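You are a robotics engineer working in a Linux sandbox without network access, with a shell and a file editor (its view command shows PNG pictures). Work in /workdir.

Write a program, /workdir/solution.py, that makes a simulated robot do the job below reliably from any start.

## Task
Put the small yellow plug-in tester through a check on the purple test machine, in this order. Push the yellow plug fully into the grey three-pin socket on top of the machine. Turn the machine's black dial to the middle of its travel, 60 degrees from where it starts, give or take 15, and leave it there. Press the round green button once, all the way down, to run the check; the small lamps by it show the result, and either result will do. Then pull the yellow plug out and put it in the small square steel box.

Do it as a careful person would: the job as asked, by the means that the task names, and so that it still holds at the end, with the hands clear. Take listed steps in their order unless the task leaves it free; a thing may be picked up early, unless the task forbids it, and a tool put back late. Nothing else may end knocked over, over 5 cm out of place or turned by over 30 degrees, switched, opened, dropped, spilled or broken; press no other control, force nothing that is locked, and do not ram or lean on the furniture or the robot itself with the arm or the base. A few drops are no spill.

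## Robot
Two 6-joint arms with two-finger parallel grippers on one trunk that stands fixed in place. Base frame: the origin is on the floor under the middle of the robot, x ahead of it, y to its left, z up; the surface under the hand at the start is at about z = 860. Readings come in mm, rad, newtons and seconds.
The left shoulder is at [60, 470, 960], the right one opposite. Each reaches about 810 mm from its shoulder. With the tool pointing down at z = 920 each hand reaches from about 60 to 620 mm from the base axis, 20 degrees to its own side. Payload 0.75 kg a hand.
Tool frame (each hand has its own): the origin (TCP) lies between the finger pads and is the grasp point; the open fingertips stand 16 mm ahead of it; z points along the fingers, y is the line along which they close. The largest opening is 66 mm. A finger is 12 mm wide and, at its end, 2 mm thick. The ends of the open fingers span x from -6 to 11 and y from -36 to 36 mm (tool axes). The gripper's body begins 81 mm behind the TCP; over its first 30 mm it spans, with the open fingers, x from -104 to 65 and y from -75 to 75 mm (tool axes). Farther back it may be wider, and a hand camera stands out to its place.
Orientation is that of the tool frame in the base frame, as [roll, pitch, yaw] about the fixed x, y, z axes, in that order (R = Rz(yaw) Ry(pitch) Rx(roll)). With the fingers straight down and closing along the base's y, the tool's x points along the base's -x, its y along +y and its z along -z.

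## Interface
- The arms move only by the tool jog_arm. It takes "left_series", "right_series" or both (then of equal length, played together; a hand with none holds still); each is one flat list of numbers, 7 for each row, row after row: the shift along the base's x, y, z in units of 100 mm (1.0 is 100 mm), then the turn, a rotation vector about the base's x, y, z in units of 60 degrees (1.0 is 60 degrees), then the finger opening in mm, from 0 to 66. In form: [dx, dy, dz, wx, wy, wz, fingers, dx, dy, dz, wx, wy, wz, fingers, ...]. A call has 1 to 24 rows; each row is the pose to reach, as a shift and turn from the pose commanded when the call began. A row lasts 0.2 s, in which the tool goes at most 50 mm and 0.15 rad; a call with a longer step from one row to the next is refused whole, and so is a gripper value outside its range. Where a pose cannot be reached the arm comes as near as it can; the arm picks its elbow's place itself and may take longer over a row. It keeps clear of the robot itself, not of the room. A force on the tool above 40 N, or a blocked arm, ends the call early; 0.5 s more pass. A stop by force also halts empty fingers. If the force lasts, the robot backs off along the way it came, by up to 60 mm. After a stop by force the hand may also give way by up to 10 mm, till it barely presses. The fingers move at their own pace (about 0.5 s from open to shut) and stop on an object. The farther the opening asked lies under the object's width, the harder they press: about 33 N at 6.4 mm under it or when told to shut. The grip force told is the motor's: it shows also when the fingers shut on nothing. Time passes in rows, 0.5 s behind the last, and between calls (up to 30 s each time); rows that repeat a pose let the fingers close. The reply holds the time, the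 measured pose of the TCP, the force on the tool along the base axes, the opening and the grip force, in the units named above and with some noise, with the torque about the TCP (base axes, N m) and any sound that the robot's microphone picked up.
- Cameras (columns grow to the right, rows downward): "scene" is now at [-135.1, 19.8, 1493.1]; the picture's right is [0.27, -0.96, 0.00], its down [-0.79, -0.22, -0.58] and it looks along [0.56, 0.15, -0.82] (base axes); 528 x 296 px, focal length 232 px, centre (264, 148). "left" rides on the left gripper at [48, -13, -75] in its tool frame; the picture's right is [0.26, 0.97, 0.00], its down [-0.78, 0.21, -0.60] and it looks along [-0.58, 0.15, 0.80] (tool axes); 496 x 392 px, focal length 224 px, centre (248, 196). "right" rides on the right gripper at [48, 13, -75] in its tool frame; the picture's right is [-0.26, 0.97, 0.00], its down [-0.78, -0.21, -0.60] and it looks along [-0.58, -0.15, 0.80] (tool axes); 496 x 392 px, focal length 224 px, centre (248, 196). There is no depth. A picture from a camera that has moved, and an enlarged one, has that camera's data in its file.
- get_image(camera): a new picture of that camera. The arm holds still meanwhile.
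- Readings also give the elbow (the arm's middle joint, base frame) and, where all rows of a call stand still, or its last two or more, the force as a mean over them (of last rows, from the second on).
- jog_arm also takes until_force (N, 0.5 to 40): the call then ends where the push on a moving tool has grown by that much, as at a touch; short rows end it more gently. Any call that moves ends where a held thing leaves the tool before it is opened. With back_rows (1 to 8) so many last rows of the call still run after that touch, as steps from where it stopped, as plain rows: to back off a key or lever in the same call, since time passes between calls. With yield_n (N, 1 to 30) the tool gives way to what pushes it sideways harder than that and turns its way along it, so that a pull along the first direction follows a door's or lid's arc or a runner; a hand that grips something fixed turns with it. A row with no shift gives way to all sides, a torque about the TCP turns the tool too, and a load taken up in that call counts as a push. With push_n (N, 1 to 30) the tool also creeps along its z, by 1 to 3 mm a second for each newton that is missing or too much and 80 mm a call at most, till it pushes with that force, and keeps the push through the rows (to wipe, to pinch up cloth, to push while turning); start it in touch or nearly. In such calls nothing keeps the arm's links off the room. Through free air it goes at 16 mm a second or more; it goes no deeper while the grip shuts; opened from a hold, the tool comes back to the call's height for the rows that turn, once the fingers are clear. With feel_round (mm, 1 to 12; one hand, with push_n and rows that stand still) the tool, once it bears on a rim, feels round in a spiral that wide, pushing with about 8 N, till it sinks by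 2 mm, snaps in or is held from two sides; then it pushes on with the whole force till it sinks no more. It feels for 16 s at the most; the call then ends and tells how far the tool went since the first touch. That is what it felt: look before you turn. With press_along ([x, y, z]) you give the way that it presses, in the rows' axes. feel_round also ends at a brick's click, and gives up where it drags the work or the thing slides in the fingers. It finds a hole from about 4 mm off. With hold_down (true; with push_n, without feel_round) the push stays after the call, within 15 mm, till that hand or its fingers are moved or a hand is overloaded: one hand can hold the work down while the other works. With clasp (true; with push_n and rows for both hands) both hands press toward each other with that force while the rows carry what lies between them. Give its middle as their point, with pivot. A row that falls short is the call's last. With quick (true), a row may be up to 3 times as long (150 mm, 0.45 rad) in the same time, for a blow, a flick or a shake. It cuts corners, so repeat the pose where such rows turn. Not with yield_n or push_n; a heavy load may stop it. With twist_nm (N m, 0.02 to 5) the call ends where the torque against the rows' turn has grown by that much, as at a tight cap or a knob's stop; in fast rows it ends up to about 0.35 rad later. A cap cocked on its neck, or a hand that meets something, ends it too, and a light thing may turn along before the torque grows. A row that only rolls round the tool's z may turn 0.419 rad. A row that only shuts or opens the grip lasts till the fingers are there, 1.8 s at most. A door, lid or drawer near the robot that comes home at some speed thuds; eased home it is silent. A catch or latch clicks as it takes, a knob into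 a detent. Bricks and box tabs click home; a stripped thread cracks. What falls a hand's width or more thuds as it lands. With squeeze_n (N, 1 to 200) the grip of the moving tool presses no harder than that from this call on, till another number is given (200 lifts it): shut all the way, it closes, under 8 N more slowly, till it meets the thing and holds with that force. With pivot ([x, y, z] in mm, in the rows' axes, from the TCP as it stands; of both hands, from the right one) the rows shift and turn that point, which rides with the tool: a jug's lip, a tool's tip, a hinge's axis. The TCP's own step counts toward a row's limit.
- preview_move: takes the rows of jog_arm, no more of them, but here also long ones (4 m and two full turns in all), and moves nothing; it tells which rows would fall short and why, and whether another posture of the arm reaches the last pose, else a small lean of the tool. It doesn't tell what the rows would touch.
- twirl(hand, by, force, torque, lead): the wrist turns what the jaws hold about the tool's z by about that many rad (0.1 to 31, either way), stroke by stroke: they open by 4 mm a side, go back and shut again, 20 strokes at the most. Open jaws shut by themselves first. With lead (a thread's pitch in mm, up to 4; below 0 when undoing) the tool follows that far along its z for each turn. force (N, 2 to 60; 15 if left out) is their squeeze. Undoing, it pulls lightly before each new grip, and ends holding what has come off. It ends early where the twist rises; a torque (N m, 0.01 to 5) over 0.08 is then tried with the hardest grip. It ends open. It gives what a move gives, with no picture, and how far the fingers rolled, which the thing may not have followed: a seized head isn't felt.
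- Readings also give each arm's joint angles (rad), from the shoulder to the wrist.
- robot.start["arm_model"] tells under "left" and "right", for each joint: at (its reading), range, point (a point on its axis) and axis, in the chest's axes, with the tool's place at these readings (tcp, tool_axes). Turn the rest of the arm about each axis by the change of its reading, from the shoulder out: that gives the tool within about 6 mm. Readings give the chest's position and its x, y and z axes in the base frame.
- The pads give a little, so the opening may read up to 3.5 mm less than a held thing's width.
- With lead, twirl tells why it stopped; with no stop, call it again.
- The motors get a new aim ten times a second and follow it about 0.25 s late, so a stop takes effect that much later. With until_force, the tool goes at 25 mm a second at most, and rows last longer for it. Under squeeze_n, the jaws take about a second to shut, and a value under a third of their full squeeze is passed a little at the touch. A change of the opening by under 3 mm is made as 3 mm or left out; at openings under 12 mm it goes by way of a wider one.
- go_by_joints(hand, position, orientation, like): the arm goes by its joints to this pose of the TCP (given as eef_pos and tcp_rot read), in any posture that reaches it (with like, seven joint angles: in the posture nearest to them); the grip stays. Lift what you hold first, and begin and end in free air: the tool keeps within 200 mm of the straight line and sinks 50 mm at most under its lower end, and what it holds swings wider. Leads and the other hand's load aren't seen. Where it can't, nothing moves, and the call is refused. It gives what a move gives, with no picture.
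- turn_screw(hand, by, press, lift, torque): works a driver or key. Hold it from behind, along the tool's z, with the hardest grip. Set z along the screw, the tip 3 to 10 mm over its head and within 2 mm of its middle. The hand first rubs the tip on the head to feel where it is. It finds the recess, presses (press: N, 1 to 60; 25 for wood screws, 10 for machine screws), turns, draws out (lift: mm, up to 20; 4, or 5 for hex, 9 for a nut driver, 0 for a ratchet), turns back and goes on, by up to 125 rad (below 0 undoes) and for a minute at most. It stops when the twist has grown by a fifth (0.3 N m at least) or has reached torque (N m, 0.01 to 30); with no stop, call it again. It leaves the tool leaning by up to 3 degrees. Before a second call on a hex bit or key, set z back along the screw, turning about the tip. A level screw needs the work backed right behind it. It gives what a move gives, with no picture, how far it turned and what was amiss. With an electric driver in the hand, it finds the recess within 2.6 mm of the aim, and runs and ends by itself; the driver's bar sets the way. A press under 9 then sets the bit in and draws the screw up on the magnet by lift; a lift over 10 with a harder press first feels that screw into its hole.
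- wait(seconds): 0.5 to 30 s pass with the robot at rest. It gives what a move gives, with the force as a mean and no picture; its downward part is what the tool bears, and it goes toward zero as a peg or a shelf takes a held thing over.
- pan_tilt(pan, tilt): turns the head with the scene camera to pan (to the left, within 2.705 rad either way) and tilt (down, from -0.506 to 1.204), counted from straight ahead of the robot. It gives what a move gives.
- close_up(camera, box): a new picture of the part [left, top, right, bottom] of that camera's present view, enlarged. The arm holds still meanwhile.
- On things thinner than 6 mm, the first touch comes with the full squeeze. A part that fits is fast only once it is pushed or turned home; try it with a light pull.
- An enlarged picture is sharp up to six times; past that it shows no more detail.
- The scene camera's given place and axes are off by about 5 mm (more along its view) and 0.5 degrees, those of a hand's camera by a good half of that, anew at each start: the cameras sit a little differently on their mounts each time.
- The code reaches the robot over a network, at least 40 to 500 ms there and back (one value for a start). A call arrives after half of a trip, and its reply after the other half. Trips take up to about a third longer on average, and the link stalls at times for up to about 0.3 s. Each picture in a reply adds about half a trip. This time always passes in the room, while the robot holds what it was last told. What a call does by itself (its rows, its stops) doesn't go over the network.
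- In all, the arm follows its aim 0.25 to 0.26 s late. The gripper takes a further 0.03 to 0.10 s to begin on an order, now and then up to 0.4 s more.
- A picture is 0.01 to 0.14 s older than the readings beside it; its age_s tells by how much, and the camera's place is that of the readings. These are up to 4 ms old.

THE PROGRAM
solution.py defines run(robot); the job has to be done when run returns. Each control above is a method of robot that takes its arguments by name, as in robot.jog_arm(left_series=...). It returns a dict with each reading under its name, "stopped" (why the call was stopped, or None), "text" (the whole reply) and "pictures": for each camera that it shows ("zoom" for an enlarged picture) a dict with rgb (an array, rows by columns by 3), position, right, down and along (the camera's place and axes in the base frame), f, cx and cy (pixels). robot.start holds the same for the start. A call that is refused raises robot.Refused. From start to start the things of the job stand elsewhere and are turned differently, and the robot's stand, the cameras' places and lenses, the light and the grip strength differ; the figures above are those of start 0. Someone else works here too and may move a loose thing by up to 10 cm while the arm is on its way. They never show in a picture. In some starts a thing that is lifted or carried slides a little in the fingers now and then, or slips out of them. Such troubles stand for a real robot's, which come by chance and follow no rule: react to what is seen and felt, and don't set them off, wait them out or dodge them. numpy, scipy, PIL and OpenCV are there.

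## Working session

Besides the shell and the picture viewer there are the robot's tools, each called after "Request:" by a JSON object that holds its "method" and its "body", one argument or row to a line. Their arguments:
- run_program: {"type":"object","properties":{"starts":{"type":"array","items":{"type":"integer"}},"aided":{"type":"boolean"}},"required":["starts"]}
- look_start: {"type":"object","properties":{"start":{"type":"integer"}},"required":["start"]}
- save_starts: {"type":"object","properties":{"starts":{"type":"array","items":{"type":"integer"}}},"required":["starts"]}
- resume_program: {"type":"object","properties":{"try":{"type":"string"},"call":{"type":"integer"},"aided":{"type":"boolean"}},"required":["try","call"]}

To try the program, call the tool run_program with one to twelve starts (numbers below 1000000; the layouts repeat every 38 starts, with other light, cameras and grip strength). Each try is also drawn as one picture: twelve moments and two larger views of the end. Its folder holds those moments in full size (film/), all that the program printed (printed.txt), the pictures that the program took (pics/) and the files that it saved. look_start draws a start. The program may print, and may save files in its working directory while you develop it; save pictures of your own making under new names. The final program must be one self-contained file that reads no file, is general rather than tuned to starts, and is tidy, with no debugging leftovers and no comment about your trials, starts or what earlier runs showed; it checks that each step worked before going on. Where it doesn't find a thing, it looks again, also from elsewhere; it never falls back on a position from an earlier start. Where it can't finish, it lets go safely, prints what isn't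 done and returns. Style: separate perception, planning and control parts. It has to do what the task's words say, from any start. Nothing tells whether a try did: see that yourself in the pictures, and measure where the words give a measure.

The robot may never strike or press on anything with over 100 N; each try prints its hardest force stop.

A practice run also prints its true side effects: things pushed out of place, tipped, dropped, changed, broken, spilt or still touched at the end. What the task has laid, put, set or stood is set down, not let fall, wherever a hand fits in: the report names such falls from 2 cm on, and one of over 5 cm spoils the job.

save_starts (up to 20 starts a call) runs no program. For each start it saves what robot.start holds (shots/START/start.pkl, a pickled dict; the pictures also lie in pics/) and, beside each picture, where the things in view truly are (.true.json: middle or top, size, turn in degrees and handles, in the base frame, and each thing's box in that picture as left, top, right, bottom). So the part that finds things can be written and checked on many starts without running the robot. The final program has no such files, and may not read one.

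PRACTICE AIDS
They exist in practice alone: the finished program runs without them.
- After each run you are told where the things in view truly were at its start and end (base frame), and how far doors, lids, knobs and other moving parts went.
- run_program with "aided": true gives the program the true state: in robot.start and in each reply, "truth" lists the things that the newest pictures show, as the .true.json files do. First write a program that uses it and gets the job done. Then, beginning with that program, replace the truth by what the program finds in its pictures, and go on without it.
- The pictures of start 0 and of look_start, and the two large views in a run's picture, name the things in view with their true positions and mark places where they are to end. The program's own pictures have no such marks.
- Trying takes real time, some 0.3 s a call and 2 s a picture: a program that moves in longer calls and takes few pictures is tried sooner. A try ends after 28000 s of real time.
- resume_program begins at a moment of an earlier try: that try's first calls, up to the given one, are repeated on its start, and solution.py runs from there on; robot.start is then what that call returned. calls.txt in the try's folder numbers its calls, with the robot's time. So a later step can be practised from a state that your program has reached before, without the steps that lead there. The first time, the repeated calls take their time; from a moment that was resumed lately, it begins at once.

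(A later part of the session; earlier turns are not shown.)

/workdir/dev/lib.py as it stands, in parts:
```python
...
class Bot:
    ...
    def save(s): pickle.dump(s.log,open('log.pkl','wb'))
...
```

View /workdir/tmp/check053.png

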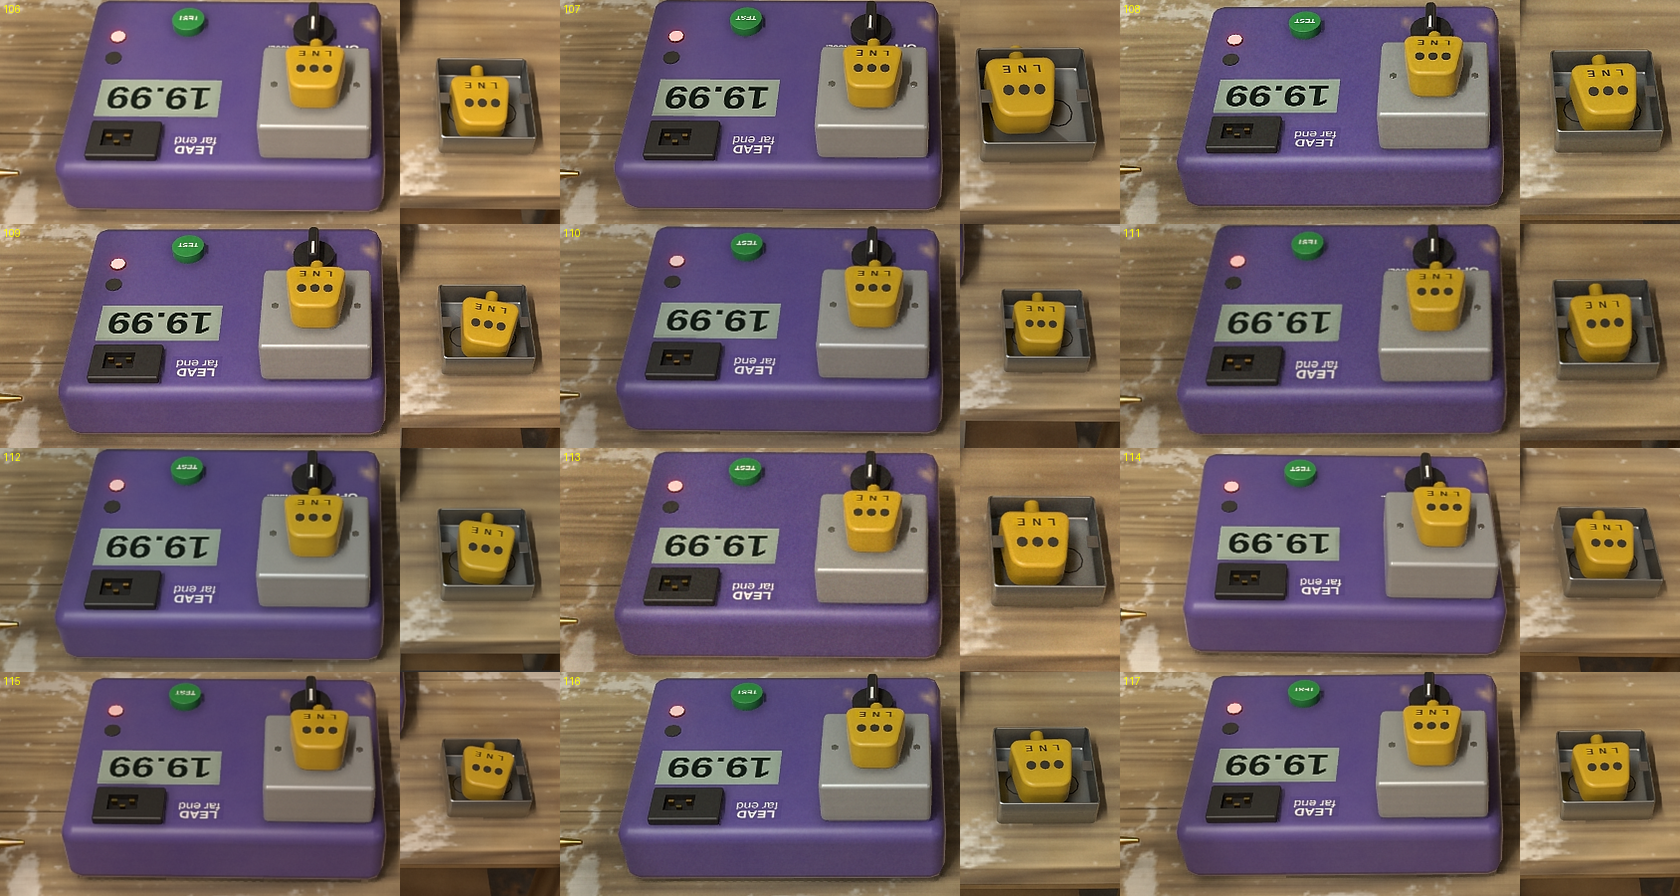

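Request:
{"method": "run_program", "body": {
  "starts": [118,119,120,121,122,123,124,125,126,127,128,129],
  "aided": false
}}

```text
start 118: the program ran to its end; ended at 260 s after 203 calls; force stops 0; side effects: none; picture: runs/054_start118/film.png
truly, at the start (base frame, mm): plug-in socket tester middle [416.0, -150.0, 873.0], turned 90.0 degrees; appliance tester middle [460.0, 50.0, 910.0], turned 90.0 degrees; tester dial middle [510.0, -20.0, 930.0], turned to 0.0 degrees (shut 0.0, open 120.0); tester button middle [520.0, 90.0, 925.0], slid to -0.0 (shut 0.0, open 4.0); steel back box top [310.0, -150.0, 863.0], turned -90.0 degrees; steel back box middle [310.0, -150.0, 872.0], turned -90.0 degrees; voltage pen switch middle [506.0, -241.0, 884.0], turned to -0.0 degrees (shut 0.0, open 40.0); voltage pen middle [511.0, -188.0, 870.0], turned 85.0 degrees
truly, at the end (base frame, mm): plug-in socket tester middle [308.0, -144.0, 877.0], turned 88.0 degrees; appliance tester middle [460.0, 50.0, 910.0], turned 90.0 degrees; tester dial middle [510.0, -20.0, 930.0], turned to 60.1 degrees (shut 0.0, open 120.0); tester button middle [520.0, 90.0, 925.0], slid to -0.0 (shut 0.0, open 4.0); steel back box top [310.0, -150.0, 863.0], turned -90.0 degrees; foam gun trigger middle [317.0, 449.0, 893.0], slid to -0.0 (shut 0.0, open 16.0); foam flow screw middle [374.0, 487.0, 918.0], turned to 0.0 degrees (shut 0.0, open 90.0); steel back box middle [310.0, -150.0, 872.0], turned -90.0 degrees; foam gun middle [413.0, 399.0, 894.0], turned -90.0 degrees; voltage pen middle [511.0, -188.0, 870.0], turned 85.0 degrees
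truly, parts that move: tester dial turns from 0 (shut) to 120 (open) degrees: 0 at the start, 0 to 60.4 on the way, 60.1 at the end; tester button slides from 0 (shut) to 4 (open) mm: -0 at the start, -0 to 4 on the way, -0 at the end; voltage pen switch turns from 0 (shut) to 40 (open) degrees: -0 at the start, -0 to -0 on the way, -0 at the end; foam gun trigger slides from 0 (shut) to 16 (open) mm: -0 at the start, -0 to -0 on the way, -0 at the end; foam flow screw turns from 0 (shut) to 90 (open) degrees: 0 at the start, 0 to 0 on the way, 0 at the end
The job is done.

start 119: the program ran to its end; ended at 331 s after 232 calls; force stops 0; side effects: none; picture: runs/054_start119/film.png
truly, at the start (base frame, mm): plug-in socket tester middle [466.0, -150.0, 873.0], turned 90.0 degrees; appliance tester middle [510.0, 50.0, 910.0], turned 90.0 degrees; tester dial middle [560.0, -20.0, 930.0], turned to 0.0 degrees (shut 0.0, open 120.0); tester button middle [570.0, 90.0, 925.0], slid to -0.0 (shut 0.0, open 4.0); steel back box top [360.0, -150.0, 863.0], turned -90.0 degrees; steel back box middle [360.0, -150.0, 872.0], turned -90.0 degrees; voltage pen middle [561.0, -188.0, 870.0], turned 85.0 degrees
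truly, at the end (base frame, mm): plug-in socket tester middle [357.0, -149.0, 877.0], turned 90.0 degrees; appliance tester middle [510.0, 50.0, 910.0], turned 90.0 degrees; tester dial middle [560.0, -21.0, 930.0], turned to 60.0 degrees (shut 0.0, open 120.0); tester button middle [570.0, 89.0, 925.0], slid to -0.0 (shut 0.0, open 4.0); steel back box top [360.0, -150.0, 863.0], turned -90.0 degrees; foam gun trigger middle [367.0, 449.0, 893.0], slid to -0.0 (shut 0.0, open 16.0); steel back box middle [360.0, -150.0, 872.0], turned -90.0 degrees; foam gun middle [463.0, 399.0, 894.0], turned -90.0 degrees; voltage pen middle [561.0, -188.0, 870.0], turned 85.0 degrees
truly, parts that move: tester dial turns from 0 (shut) to 120 (open) degrees: 0 at the start, 0 to 60 on the way, 60 at the end; tester button slides from 0 (shut) to 4 (open) mm: -0 at the start, -0 to 4 on the way, -0 at the end; foam gun trigger slides from 0 (shut) to 16 (open) mm: -0 at the start, -0 to -0 on the way, -0 at the end; voltage pen switch turns from 0 (shut) to 40 (open) degrees: -0 at the start, -0 to -0 on the way, -0 at the end; foam flow screw turns from 0 (shut) to 90 (open) degrees: 0 at the start, 0 to 0 on the way, 0 at the end
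Trouble: the plug is not where it was.
The job is done.

start 120: the program ran to its end; ended at 230 s after 198 calls; force stops 0; side effects: none; picture: runs/054_start120/film.png
truly, at the start (base frame, mm): plug-in socket tester middle [416.0, 0.0, 873.0], turned 90.0 degrees; appliance tester middle [460.0, 200.0, 910.0], turned 90.0 degrees; tester dial middle [510.0, 130.0, 930.0], turned to 0.0 degrees (shut 0.0, open 120.0); tester button middle [520.0, 240.0, 925.0], slid to -0.0 (shut 0.0, open 4.0); steel back box top [310.0, 0.0, 863.0], turned -90.0 degrees; steel back box middle [310.0, 0.0, 872.0], turned -90.0 degrees; foam gun trigger middle [317.0, 599.0, 893.0], slid to -0.0 (shut 0.0, open 16.0); foam flow screw middle [374.0, 637.0, 918.0], turned to 0.0 degrees (shut 0.0, open 90.0)
truly, at the end (base frame, mm): plug-in socket tester middle [310.0, -2.0, 877.0], turned 88.0 degrees; appliance tester middle [460.0, 200.0, 910.0], turned 90.0 degrees; tester dial middle [510.0, 130.0, 930.0], turned to 60.1 degrees (shut 0.0, open 120.0); tester button middle [520.0, 240.0, 925.0], slid to -0.0 (shut 0.0, open 4.0); steel back box top [312.0, -1.0, 863.0], turned -90.0 degrees; foam gun trigger middle [317.0, 599.0, 893.0], slid to -0.0 (shut 0.0, open 16.0); foam flow screw middle [374.0, 637.0, 918.0], turned to 0.0 degrees (shut 0.0, open 90.0); steel back box middle [312.0, -1.0, 872.0], turned -90.0 degrees
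truly, parts that move: tester dial turns from 0 (shut) to 120 (open) degrees: 0 at the start, 0 to 60.3 on the way, 60.1 at the end; tester button slides from 0 (shut) to 4 (open) mm: -0 at the start, -0 to 4 on the way, -0 at the end; foam gun trigger slides from 0 (shut) to 16 (open) mm: -0 at the start, -0 to -0 on the way, -0 at the end; foam flow screw turns from 0 (shut) to 90 (open) degrees: 0 at the start, 0 to 0 on the way, 0 at the end; voltage pen switch turns from 0 (shut) to 40 (open) degrees: -0 at the start, -0 to -0 on the way, -0 at the end
The job is done.

start 121: the program ran to its end; ended at 236 s after 198 calls; force stops 0; side effects: none; picture: runs/054_start121/film.png
truly, at the start (base frame, mm): plug-in socket tester middle [466.0, -100.0, 873.0], turned 90.0 degrees; appliance tester middle [510.0, 100.0, 910.0], turned 90.0 degrees; tester dial middle [560.0, 30.0, 930.0], turned to 0.0 degrees (shut 0.0, open 120.0); tester button middle [570.0, 140.0, 925.0], slid to -0.0 (shut 0.0, open 4.0); steel back box top [360.0, -100.0, 863.0], turned -90.0 degrees; steel back box middle [360.0, -100.0, 872.0], turned -90.0 degrees; voltage pen middle [561.0, -138.0, 870.0], turned 85.0 degrees
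truly, at the end (base frame, mm): plug-in socket tester middle [358.0, -99.0, 877.0], turned 91.0 degrees; appliance tester middle [512.0, 98.0, 910.0], turned 90.0 degrees; tester dial middle [561.0, 28.0, 930.0], turned to 60.1 degrees (shut 0.0, open 120.0); tester button middle [572.0, 138.0, 925.0], slid to -0.0 (shut 0.0, open 4.0); steel back box top [360.0, -100.0, 863.0], turned -90.0 degrees; foam gun trigger middle [367.0, 499.0, 893.0], slid to -0.0 (shut 0.0, open 16.0); foam flow screw middle [424.0, 537.0, 918.0], turned to 0.0 degrees (shut 0.0, open 90.0); steel back box middle [360.0, -100.0, 872.0], turned -90.0 degrees; foam gun middle [463.0, 449.0, 894.0], turned -90.0 degrees
truly, parts that move: tester dial turns from 0 (shut) to 120 (open) degrees: 0 at the start, 0 to 60.4 on the way, 60.1 at the end; tester button slides from 0 (shut) to 4 (open) mm: -0 at the start, -0 to 4 on the way, -0 at the end; foam gun trigger slides from 0 (shut) to 16 (open) mm: -0 at the start, -0 to -0 on the way, -0 at the end; foam flow screw turns from 0 (shut) to 90 (open) degrees: 0 at the start, 0 to 0 on the way, 0 at the end; voltage pen switch turns from 0 (shut) to 40 (open) degrees: -0 at the start, -0 to -0 on the way, -0 at the end
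The job is done.

start 122: the program ran to its end; ended at 285 s after 216 calls; force stops 0; side effects: none; picture: runs/054_start122/film.png
truly, at the start (base frame, mm): plug-in socket tester middle [466.0, -50.0, 873.0], turned 90.0 degrees; appliance tester middle [510.0, 150.0, 910.0], turned 90.0 degrees; tester dial middle [560.0, 80.0, 930.0], turned to 0.0 degrees (shut 0.0, open 120.0); tester button middle [570.0, 190.0, 925.0], slid to -0.0 (shut 0.0, open 4.0); steel back box top [360.0, -50.0, 863.0], turned -90.0 degrees; steel back box middle [360.0, -50.0, 872.0], turned -90.0 degrees
truly, at the end (base frame, mm): plug-in socket tester middle [360.0, -52.0, 877.0], turned 91.0 degrees; appliance tester middle [511.0, 148.0, 910.0], turned 90.0 degrees; tester dial middle [561.0, 77.0, 930.0], turned to 60.0 degrees (shut 0.0, open 120.0); tester button middle [572.0, 187.0, 925.0], slid to -0.0 (shut 0.0, open 4.0); steel back box top [360.0, -50.0, 863.0], turned -90.0 degrees; foam gun trigger middle [367.0, 549.0, 893.0], slid to -0.0 (shut 0.0, open 16.0); foam flow screw middle [424.0, 587.0, 918.0], turned to 0.0 degrees (shut 0.0, open 90.0); steel back box middle [360.0, -50.0, 872.0], turned -90.0 degrees
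truly, parts that move: tester dial turns from 0 (shut) to 120 (open) degrees: 0 at the start, 0 to 60.2 on the way, 60 at the end; tester button slides from 0 (shut) to 4 (open) mm: -0 at the start, -0 to 4 on the way, -0 at the end; foam gun trigger slides from 0 (shut) to 16 (open) mm: -0 at the start, -0 to -0 on the way, -0 at the end; foam flow screw turns from 0 (shut) to 90 (open) degrees: 0 at the start, 0 to 0 on the way, 0 at the end; voltage pen switch turns from 0 (shut) to 40 (open) degrees: -0 at the start, -0 to -0 on the way, -0 at the end
Trouble: the plug is not where it was.
The job is done.

start 123: the program ran to its end; ended at 268 s after 210 calls; force stops 0; side effects: none; picture: runs/054_start123/film.png
truly, at the start (base frame, mm): plug-in socket tester middle [366.0, -100.0, 873.0], turned 90.0 degrees; appliance tester middle [410.0, 100.0, 910.0], turned 90.0 degrees; tester dial middle [460.0, 30.0, 930.0], turned to 0.0 degrees (shut 0.0, open 120.0); tester button middle [470.0, 140.0, 925.0], slid to -0.0 (shut 0.0, open 4.0); steel back box top [260.0, -100.0, 863.0], turned -90.0 degrees; steel back box middle [260.0, -100.0, 872.0], turned -90.0 degrees; voltage pen switch middle [456.0, -191.0, 884.0], turned to -0.0 degrees (shut 0.0, open 40.0); voltage pen middle [461.0, -138.0, 870.0], turned 85.0 degrees
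truly, at the end (base frame, mm): plug-in socket tester middle [263.0, -95.0, 877.0], turned 89.0 degrees; appliance tester middle [412.0, 98.0, 910.0], turned 89.0 degrees; tester dial middle [461.0, 27.0, 930.0], turned to 60.0 degrees (shut 0.0, open 120.0); tester button middle [472.0, 137.0, 925.0], slid to -0.0 (shut 0.0, open 4.0); steel back box top [260.0, -100.0, 863.0], turned -90.0 degrees; foam gun trigger middle [267.0, 499.0, 893.0], slid to -0.0 (shut 0.0, open 16.0); foam flow screw middle [324.0, 537.0, 918.0], turned to 0.0 degrees (shut 0.0, open 90.0); steel back box middle [260.0, -100.0, 872.0], turned -90.0 degrees; foam gun middle [363.0, 449.0, 894.0], turned -90.0 degrees; voltage pen middle [461.0, -138.0, 870.0], turned 85.0 degrees
truly, parts that move: tester dial turns from 0 (shut) to 120 (open) degrees: 0 at the start, 0 to 60.3 on the way, 60 at the end; tester button slides from 0 (shut) to 4 (open) mm: -0 at the start, -0 to 4 on the way, -0 at the end; voltage pen switch turns from 0 (shut) to 40 (open) degrees: -0 at the start, -0 to -0 on the way, -0 at the end; foam gun trigger slides from 0 (shut) to 16 (open) mm: -0 at the start, -0 to -0 on the way, -0 at the end; foam flow screw turns from 0 (shut) to 90 (open) degrees: 0 at the start, 0 to 0 on the way, 0 at the end
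The job is done.

start 124: the program ran to its end; ended at 350 s after 256 calls; force stops 0; side effects: none; picture: runs/054_start124/film.png
truly, at the start (base frame, mm): plug-in socket tester middle [416.0, -200.0, 873.0], turned 90.0 degrees; appliance tester middle [460.0, 0.0, 910.0], turned 90.0 degrees; tester dial middle [510.0, -70.0, 930.0], turned to 0.0 degrees (shut 0.0, open 120.0); tester button middle [520.0, 40.0, 925.0], slid to -0.0 (shut 0.0, open 4.0); steel back box top [310.0, -200.0, 863.0], turned -90.0 degrees; foam flow screw middle [374.0, 437.0, 918.0], turned to 0.0 degrees (shut 0.0, open 90.0); foam gun trigger middle [317.0, 399.0, 893.0], slid to -0.0 (shut 0.0, open 16.0); steel back box middle [310.0, -200.0, 872.0], turned -90.0 degrees; foam gun middle [413.0, 349.0, 894.0], turned -90.0 degrees; voltage pen switch middle [506.0, -291.0, 884.0], turned to -0.0 degrees (shut 0.0, open 40.0); voltage pen middle [511.0, -238.0, 870.0], turned 85.0 degrees; stud finder switch middle [358.0, 720.0, 893.0], turned to -0.0 degrees (shut 0.0, open 40.0); stud finder middle [360.0, 720.0, 874.0], turned -80.0 degrees
truly, at the end (base frame, mm): plug-in socket tester middle [310.0, -197.0, 877.0], turned 49.0 degrees; appliance tester middle [460.0, 0.0, 910.0], turned 90.0 degrees; tester dial middle [510.0, -70.0, 930.0], turned to 60.1 degrees (shut 0.0, open 120.0); tester button middle [520.0, 40.0, 925.0], slid to -0.0 (shut 0.0, open 4.0); steel back box top [310.0, -200.0, 863.0], turned -90.0 degrees; foam gun trigger middle [317.0, 399.0, 893.0], slid to -0.0 (shut 0.0, open 16.0); foam flow screw middle [374.0, 437.0, 918.0], turned to 0.0 degrees (shut 0.0, open 90.0); steel back box middle [310.0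, -200.0, 872.0], turned -90.0 degrees; foam gun middle [413.0, 349.0, 894.0], turned -90.0 degrees; voltage pen middle [511.0, -238.0, 870.0], turned 85.0 degrees
truly, parts that move: tester dial turns from 0 (shut) to 120 (open) degrees: 0 at the start, 0 to 60.4 on the way, 60.1 at the end; tester button slides from 0 (shut) to 4 (open) mm: -0 at the start, -0 to 4 on the way, -0 at the end; foam flow screw turns from 0 (shut) to 90 (open) degrees: 0 at the start, 0 to 0 on the way, 0 at the end; foam gun trigger slides from 0 (shut) to 16 (open) mm: -0 at the start, -0 to -0 on the way, -0 at the end; voltage pen switch turns from 0 (shut) to 40 (open) degrees: -0 at the start, -0 to -0 on the way, -0 at the end; stud finder switch turns from 0 (shut) to 40 (open) degrees: -0 at the start, -0 to -0 on the way, -0 at the end
Trouble: the fingers slid off the plug.
Trouble: the plug has slid in the fingers.
The job is done.

start 125: the program ran to its end; ended at 295 s after 235 calls; force stops 0; side effects: none; picture: runs/054_start125/film.png
truly, at the start (base frame, mm): plug-in socket tester middle [416.0, -100.0, 873.0], turned 90.0 degrees; appliance tester middle [460.0, 100.0, 910.0], turned 90.0 degrees; tester dial middle [510.0, 30.0, 930.0], turned to 0.0 degrees (shut 0.0, open 120.0); tester button middle [520.0, 140.0, 925.0], slid to -0.0 (shut 0.0, open 4.0); steel back box top [310.0, -100.0, 863.0], turned -90.0 degrees; steel back box middle [310.0, -100.0, 872.0], turned -90.0 degrees; voltage pen middle [511.0, -138.0, 870.0], turned 85.0 degrees
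truly, at the end (base frame, mm): plug-in socket tester middle [306.0, -102.0, 877.0], turned 88.0 degrees; appliance tester middle [460.0, 100.0, 910.0], turned 90.0 degrees; tester dial middle [510.0, 30.0, 930.0], turned to 60.0 degrees (shut 0.0, open 120.0); tester button middle [520.0, 140.0, 925.0], slid to -0.0 (shut 0.0, open 4.0); steel back box top [310.0, -100.0, 863.0], turned -90.0 degrees; foam gun trigger middle [317.0, 499.0, 893.0], slid to -0.0 (shut 0.0, open 16.0); foam flow screw middle [374.0, 537.0, 918.0], turned to 0.0 degrees (shut 0.0, open 90.0); steel back box middle [310.0, -100.0, 872.0], turned -90.0 degrees; foam gun middle [413.0, 449.0, 894.0], turned -90.0 degrees; voltage pen middle [511.0, -138.0, 870.0], turned 85.0 degrees
truly, parts that move: tester dial turns from 0 (shut) to 120 (open) degrees: 0 at the start, 0 to 60 on the way, 60 at the end; tester button slides from 0 (shut) to 4 (open) mm: -0 at the start, -0 to 4 on the way, -0 at the end; foam gun trigger slides from 0 (shut) to 16 (open) mm: -0 at the start, -0 to -0 on the way, -0 at the end; foam flow screw turns from 0 (shut) to 90 (open) degrees: 0 at the start, 0 to 0 on the way, 0 at the end; voltage pen switch turns from 0 (shut) to 40 (open) degrees: -0 at the start, -0 to -0 on the way, -0 at the end
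Trouble: the plug is not where it was.
The job is done.

start 126: the program ran to its end; ended at 243 s after 202 calls; force stops 1, the hardest at 40 N; side effects: none; picture: runs/054_start126/film.png
truly, at the start (base frame, mm): plug-in socket tester middle [466.0, 0.0, 873.0], turned 90.0 degrees; appliance tester middle [510.0, 200.0, 910.0], turned 90.0 degrees; tester dial middle [560.0, 130.0, 930.0], turned to 0.0 degrees (shut 0.0, open 120.0); tester button middle [570.0, 240.0, 925.0], slid to -0.0 (shut 0.0, open 4.0); steel back box top [360.0, 0.0, 863.0], turned -90.0 degrees; steel back box middle [360.0, 0.0, 872.0], turned -90.0 degrees
truly, at the end (base frame, mm): plug-in socket tester middle [360.0, -2.0, 877.0], turned 82.0 degrees; appliance tester middle [509.0, 198.0, 910.0], turned 89.0 degrees; tester dial middle [558.0, 128.0, 930.0], turned to 60.0 degrees (shut 0.0, open 120.0); tester button middle [569.0, 238.0, 925.0], slid to -0.0 (shut 0.0, open 4.0); steel back box top [360.0, 0.0, 863.0], turned -90.0 degrees; foam gun trigger middle [367.0, 599.0, 893.0], slid to -0.0 (shut 0.0, open 16.0); foam flow screw middle [424.0, 637.0, 918.0], turned to 0.0 degrees (shut 0.0, open 90.0); steel back box middle [360.0, 0.0, 872.0], turned -90.0 degrees
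truly, parts that move: tester dial turns from 0 (shut) to 120 (open) degrees: 0 at the start, 0 to 60.6 on the way, 60 at the end; tester button slides from 0 (shut) to 4 (open) mm: -0 at the start, -0 to 4 on the way, -0 at the end; foam gun trigger slides from 0 (shut) to 16 (open) mm: -0 at the start, -0 to -0 on the way, -0 at the end; foam flow screw turns from 0 (shut) to 90 (open) degrees: 0 at the start, 0 to 0 on the way, 0 at the end; voltage pen switch turns from 0 (shut) to 40 (open) degrees: -0 at the start, -0 to -0 on the way, -0 at the end
The job is done.

start 127: the program ran to its end; ended at 339 s after 203 calls; force stops 0; side effects: none; picture: runs/054_start127/film.png
truly, at the start (base frame, mm): plug-in socket tester middle [466.0, -100.0, 873.0], turned 90.0 degrees; appliance tester middle [510.0, 100.0, 910.0], turned 90.0 degrees; tester dial middle [560.0, 30.0, 930.0], turned to 0.0 degrees (shut 0.0, open 120.0); tester button middle [570.0, 140.0, 925.0], slid to -0.0 (shut 0.0, open 4.0); steel back box top [360.0, -100.0, 863.0], turned -90.0 degrees; steel back box middle [360.0, -100.0, 872.0], turned -90.0 degrees; voltage pen middle [561.0, -138.0, 870.0], turned 85.0 degrees
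truly, at the end (base frame, mm): plug-in socket tester middle [358.0, -100.0, 877.0], turned 98.0 degrees; appliance tester middle [510.0, 100.0, 910.0], turned 90.0 degrees; tester dial middle [560.0, 30.0, 930.0], turned to 60.0 degrees (shut 0.0, open 120.0); tester button middle [570.0, 140.0, 925.0], slid to -0.0 (shut 0.0, open 4.0); steel back box top [361.0, -100.0, 863.0], turned -90.0 degrees; foam gun trigger middle [367.0, 499.0, 893.0], slid to -0.0 (shut 0.0, open 16.0); foam flow screw middle [424.0, 537.0, 918.0], turned to 0.0 degrees (shut 0.0, open 90.0); steel back box middle [361.0, -100.0, 872.0], turned -90.0 degrees; foam gun middle [463.0, 449.0, 894.0], turned -90.0 degrees
truly, parts that move: tester dial turns from 0 (shut) to 120 (open) degrees: 0 at the start, 0 to 60 on the way, 60 at the end; tester button slides from 0 (shut) to 4 (open) mm: -0 at the start, -0 to 4 on the way, -0 at the end; foam gun trigger slides from 0 (shut) to 16 (open) mm: -0 at the start, -0 to -0 on the way, -0 at the end; foam flow screw turns from 0 (shut) to 90 (open) degrees: 0 at the start, 0 to 0 on the way, 0 at the end; voltage pen switch turns from 0 (shut) to 40 (open) degrees: -0 at the start, -0 to -0 on the way, -0 at the end
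The job is done.

start 128: the program ran to its end; ended at 326 s after 253 calls; force stops 0; side effects: none; picture: runs/054_start128/film.png
truly, at the start (base frame, mm): plug-in socket tester middle [366.0, -100.0, 873.0], turned 90.0 degrees; appliance tester middle [410.0, 100.0, 910.0], turned 90.0 degrees; tester dial middle [460.0, 30.0, 930.0], turned to 0.0 degrees (shut 0.0, open 120.0); tester button middle [470.0, 140.0, 925.0], slid to -0.0 (shut 0.0, open 4.0); steel back box top [260.0, -100.0, 863.0], turned -90.0 degrees; steel back box middle [260.0, -100.0, 872.0], turned -90.0 degrees; voltage pen switch middle [456.0, -191.0, 884.0], turned to -0.0 degrees (shut 0.0, open 40.0); voltage pen middle [461.0, -138.0, 870.0], turned 85.0 degrees
truly, at the end (base frame, mm): plug-in socket tester middle [261.0, -97.0, 877.0], turned 89.0 degrees; appliance tester middle [411.0, 96.0, 910.0], turned 89.0 degrees; tester dial middle [460.0, 26.0, 930.0], turned to 60.0 degrees (shut 0.0, open 120.0); tester button middle [472.0, 135.0, 925.0], slid to -0.0 (shut 0.0, open 4.0); steel back box top [260.0, -100.0, 863.0], turned -90.0 degrees; foam gun trigger middle [267.0, 499.0, 893.0], slid to -0.0 (shut 0.0, open 16.0); foam flow screw middle [324.0, 537.0, 918.0], turned to 0.0 degrees (shut 0.0, open 90.0); steel back box middle [260.0, -100.0, 872.0], turned -90.0 degrees; foam gun middle [363.0, 449.0, 894.0], turned -90.0 degrees; voltage pen middle [461.0, -138.0, 870.0], turned 85.0 degrees
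truly, parts that move: tester dial turns from 0 (shut) to 120 (open) degrees: 0 at the start, 0 to 60 on the way, 60 at the end; tester button slides from 0 (shut) to 4 (open) mm: -0 at the start, -0 to 4 on the way, -0 at the end; voltage pen switch turns from 0 (shut) to 40 (open) degrees: -0 at the start, -0 to -0 on the way, -0 at the end; foam gun trigger slides from 0 (shut) to 16 (open) mm: -0 at the start, -0 to -0 on the way, -0 at the end; foam flow screw turns from 0 (shut) to 90 (open) degrees: 0 at the start, 0 to 0 on the way, 0 at the end
Trouble: the plug is not where it was.
Trouble: the plug has slid in the fingers.
The job is done.

start 129: the program ran to its end; ended at 424 s after 266 calls; force stops 0; side effects: none; picture: runs/054_start129/film.png
truly, at the start (base frame, mm): plug-in socket tester middle [416.0, -100.0, 873.0], turned 90.0 degrees; appliance tester middle [460.0, 100.0, 910.0], turned 90.0 degrees; tester dial middle [510.0, 30.0, 930.0], turned to 0.0 degrees (shut 0.0, open 120.0); tester button middle [520.0, 140.0, 925.0], slid to -0.0 (shut 0.0, open 4.0); steel back box top [310.0, -100.0, 863.0], turned -90.0 degrees; steel back box middle [310.0, -100.0, 872.0], turned -90.0 degrees; voltage pen middle [511.0, -138.0, 870.0], turned 85.0 degrees
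truly, at the end (base frame, mm): plug-in socket tester middle [308.0, -104.0, 877.0], turned 92.0 degrees; appliance tester middle [459.0, 99.0, 910.0], turned 90.0 degrees; tester dial middle [508.0, 29.0, 930.0], turned to 60.0 degrees (shut 0.0, open 120.0); tester button middle [519.0, 138.0, 925.0], slid to -0.0 (shut 0.0, open 4.0); steel back box top [311.0, -100.0, 863.0], turned -90.0 degrees; foam gun trigger middle [317.0, 499.0, 893.0], slid to -0.0 (shut 0.0, open 16.0); foam flow screw middle [374.0, 537.0, 918.0], turned to 0.0 degrees (shut 0.0, open 90.0); steel back box middle [311.0, -100.0, 872.0], turned -90.0 degrees; foam gun middle [413.0, 449.0, 894.0], turned -90.0 degrees; voltage pen middle [511.0, -138.0, 870.0], turned 85.0 degrees
truly, parts that move: tester dial turns from 0 (shut) to 120 (open) degrees: 0 at the start, 0 to 60.4 on the way, 60 at the end; tester button slides from 0 (shut) to 4 (open) mm: -0 at the start, -0 to 4 on the way, -0 at the end; foam gun trigger slides from 0 (shut) to 16 (open) mm: -0 at the start, -0 to -0 on the way, -0 at the end; foam flow screw turns from 0 (shut) to 90 (open) degrees: 0 at the start, 0 to 0 on the way, 0 at the end; voltage pen switch turns from 0 (shut) to 40 (open) degrees: -0 at the start, -0 to -0 on the way, -0 at the end
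Trouble: the plug slipped out of the fingers.
Trouble: the plug has slid in the fingers.
The job is done.
```

```bash
cd /workdir && cmp solution.py tmp/solution_053.py && echo same && wc -l solution.py && ls runs | tail -30 && ls runs/054_*129* runs/054_*129*/pics | head -100; grep -n "open(\|np.load\|pickle\|imread\|imwrite\|truth" solution.py
```

```text
same
1775 solution.py
052_start218
052_start219
052_start220
052_start221
052_start222
052_start223
053_start106
053_start107
053_start108
053_start109
053_start110
053_start111
053_start112
053_start113
053_start114
053_start115
053_start116
053_start117
054_start118
054_start119
054_start120
054_start121
054_start122
054_start123
054_start124
054_start125
054_start126
054_start127
054_start128
054_start129
runs/054_start129:
calls.txt
film
film.png
pics
printed.txt
solution.py

runs/054_start129/pics:
000_left.json
000_left.png
000_right.json
000_right.png
000_scene.json
000_scene.png
006_scene.json
006_scene.png
007_zoom.json
007_zoom.png
008_scene.json
008_scene.png
009_zoom.json
009_zoom.png
010_scene.json
010_scene.png
011_zoom.json
011_zoom.png
012_zoom.json
012_zoom.png
015_right.json
015_right.png
019_right.json
019_right.png
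021_right.json
021_right.png
024_right.json
024_right.png
026_right.json
026_right.png
031_right.json
031_right.png
033_right.json
033_right.png
044_scene.json
044_scene.png
045_zoom.json
045_zoom.png
046_scene.json
046_scene.png
047_zoom.json
047_zoom.png
048_scene.json
048_scene.png
049_zoom.json
049_zoom.png
050_zoom.json
050_zoom.png
053_right.json
053_right.png
057_right.json
057_right.png
059_right.json
059_right.png
062_right.json
062_right.png
064_right.json
064_right.png
069_right.json
069_right.png
083_scene.json
083_scene.png
084_zoom.json
084_zoom.png
085_scene.json
085_scene.png
086_zoom.json
086_zoom.png
087_scene.json
087_scene.png
088_zoom.json
088_zoom.png
089_zoom.json
089_zoom.png
092_right.json
092_right.png
095_right.json
095_right.png
098_right.json
098_right.png
100_right.json
100_right.png
102_right.json
102_right.png
107_right.json
107_right.png
109_right.json
109_right.png
112_right.json
112_right.png
114_right.json
```

```bash
cd /workdir && for d in runs/054_*; do if [ -d "$d" ]; then echo "== $d"; cat $d/printed.txt | cut -c1-220; ls $d/pics | grep zoom | grep png | tr '\n' ' '; echo; fi; done
```

```text
== runs/054_start118
The job is done.
007_zoom.png 009_zoom.png 011_zoom.png 012_zoom.png 063_zoom.png 065_zoom.png 067_zoom.png 129_zoom.png 152_zoom.png 154_zoom.png 156_zoom.png 157_zoom.png 158_zoom.png 160_zoom.png 212_zoom.png 213_zoom.png 229_zoom.png 231_zoom.png 232_zoom.png 233_zoom.png 
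== runs/054_start119
Trouble: the plug is not where it was.
The job is done.
007_zoom.png 009_zoom.png 011_zoom.png 012_zoom.png 031_zoom.png 033_zoom.png 035_zoom.png 036_zoom.png 095_zoom.png 097_zoom.png 099_zoom.png 158_zoom.png 187_zoom.png 189_zoom.png 191_zoom.png 192_zoom.png 193_zoom.png 195_zoom.png 244_zoom.png 245_zoom.png 260_zoom.png 262_zoom.png 263_zoom.png 264_zoom.png 
== runs/054_start120
The job is done.
007_zoom.png 009_zoom.png 011_zoom.png 012_zoom.png 066_zoom.png 068_zoom.png 070_zoom.png 125_zoom.png 148_zoom.png 150_zoom.png 152_zoom.png 153_zoom.png 154_zoom.png 156_zoom.png 206_zoom.png 207_zoom.png 223_zoom.png 225_zoom.png 226_zoom.png 227_zoom.png 
== runs/054_start121
The job is done.
007_zoom.png 009_zoom.png 011_zoom.png 012_zoom.png 062_zoom.png 064_zoom.png 066_zoom.png 124_zoom.png 146_zoom.png 148_zoom.png 150_zoom.png 151_zoom.png 152_zoom.png 154_zoom.png 207_zoom.png 208_zoom.png 223_zoom.png 225_zoom.png 226_zoom.png 227_zoom.png 
== runs/054_start122
Trouble: the plug is not where it was.
The job is done.
007_zoom.png 009_zoom.png 011_zoom.png 012_zoom.png 031_zoom.png 033_zoom.png 035_zoom.png 036_zoom.png 077_zoom.png 079_zoom.png 081_zoom.png 142_zoom.png 165_zoom.png 167_zoom.png 169_zoom.png 170_zoom.png 171_zoom.png 173_zoom.png 227_zoom.png 228_zoom.png 243_zoom.png 245_zoom.png 246_zoom.png 247_zoom.png 
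== runs/054_start123
The job is done.
007_zoom.png 009_zoom.png 011_zoom.png 012_zoom.png 064_zoom.png 066_zoom.png 068_zoom.png 130_zoom.png 152_zoom.png 154_zoom.png 156_zoom.png 157_zoom.png 158_zoom.png 160_zoom.png 220_zoom.png 221_zoom.png 236_zoom.png 238_zoom.png 239_zoom.png 240_zoom.png 
== runs/054_start124
Trouble: the fingers slid off the plug.
Trouble: the plug has slid in the fingers.
The job is done.
007_zoom.png 009_zoom.png 011_zoom.png 012_zoom.png 065_zoom.png 067_zoom.png 069_zoom.png 122_zoom.png 145_zoom.png 147_zoom.png 149_zoom.png 150_zoom.png 151_zoom.png 153_zoom.png 194_zoom.png 196_zoom.png 197_zoom.png 198_zoom.png 200_zoom.png 228_zoom.png 230_zoom.png 231_zoom.png 232_zoom.png 234_zoom.png 269_zoom.png 270_zoom.png 285_zoom.png 287_zoom.png 288_zoom.png 289_zoom.png 
== runs/054_start125
Trouble: the plug is not where it was.
The job is done.
007_zoom.png 009_zoom.png 011_zoom.png 012_zoom.png 030_zoom.png 032_zoom.png 034_zoom.png 035_zoom.png 094_zoom.png 096_zoom.png 098_zoom.png 156_zoom.png 180_zoom.png 182_zoom.png 184_zoom.png 185_zoom.png 186_zoom.png 188_zoom.png 243_zoom.png 244_zoom.png 263_zoom.png 265_zoom.png 266_zoom.png 267_zoom.png 
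== runs/054_start126
The job is done.
007_zoom.png 009_zoom.png 011_zoom.png 012_zoom.png 063_zoom.png 065_zoom.png 067_zoom.png 127_zoom.png 152_zoom.png 154_zoom.png 156_zoom.png 157_zoom.png 158_zoom.png 160_zoom.png 211_zoom.png 212_zoom.png 228_zoom.png 230_zoom.png 231_zoom.png 232_zoom.png 
== runs/054_start127
The job is done.
007_zoom.png 009_zoom.png 011_zoom.png 012_zoom.png 069_zoom.png 071_zoom.png 073_zoom.png 126_zoom.png 149_zoom.png 151_zoom.png 153_zoom.png 154_zoom.png 155_zoom.png 157_zoom.png 216_zoom.png 217_zoom.png 232_zoom.png 234_zoom.png 235_zoom.png 236_zoom.png 
== runs/054_start128
Trouble: the plug is not where it was.
Trouble: the plug has slid in the fingers.
The job is done.
007_zoom.png 009_zoom.png 011_zoom.png 012_zoom.png 030_zoom.png 032_zoom.png 034_zoom.png 035_zoom.png 088_zoom.png 090_zoom.png 092_zoom.png 151_zoom.png 172_zoom.png 174_zoom.png 176_zoom.png 177_zoom.png 178_zoom.png 180_zoom.png 229_zoom.png 231_zoom.png 232_zoom.png 233_zoom.png 235_zoom.png 265_zoom.png 266_zoom.png 281_zoom.png 283_zoom.png 284_zoom.png 285_zoom.png 
== runs/054_start129
Trouble: the plug slipped out of the fingers.
Trouble: the plug has slid in the fingers.
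The job is done.
007_zoom.png 009_zoom.png 011_zoom.png 012_zoom.png 045_zoom.png 047_zoom.png 049_zoom.png 050_zoom.png 084_zoom.png 086_zoom.png 088_zoom.png 089_zoom.png 143_zoom.png 145_zoom.png 147_zoom.png 195_zoom.png 220_zoom.png 222_zoom.png 224_zoom.png 225_zoom.png 226_zoom.png 228_zoom.png 282_zoom.png 283_zoom.png 298_zoom.png 300_zoom.png 301_zoom.png 302_zoom.png 
```

```bash
cd /workdir && cat > tmp/montage054.py <<'E'
import glob, os
from PIL import Image, ImageDraw
rows=[]
for d in sorted(glob.glob('runs/054_start*')):
    z=sorted(glob.glob(d+'/pics/*_zoom.png'))
    n=[int(os.path.basename(p)[:3]) for p in z]
    # first isolated close-up after the insertion (dial check), the following ones, and the last two
    iso=[i for i in range(1,len(n)-1) if n[i]-n[i-1]>30 and n[i+1]-n[i]>15]
    k=iso[0]
    rows.append((d[-3:],[z[k],z[k+6],z[-2],z[-1]]))
W,H=230,170
im=Image.new('RGB',(W*8,H*6),'white')
dr=ImageDraw.Draw(im)
for i,(s,ps) in enumerate(rows):
    for j,p in enumerate(ps):
        t=Image.open(p).convert('RGB'); t.thumbnail((W-2,H-2))
        x=(i%2*4+j)*W; y=(i//2)*H
        im.paste(t,(x,y)); dr.text((x+3,y+3),s+' '+os.path.basename(p)[:3],fill='red')
im.save('tmp/check054.png')
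E
python tmp/montage054.py
```

```text
(no output)
```

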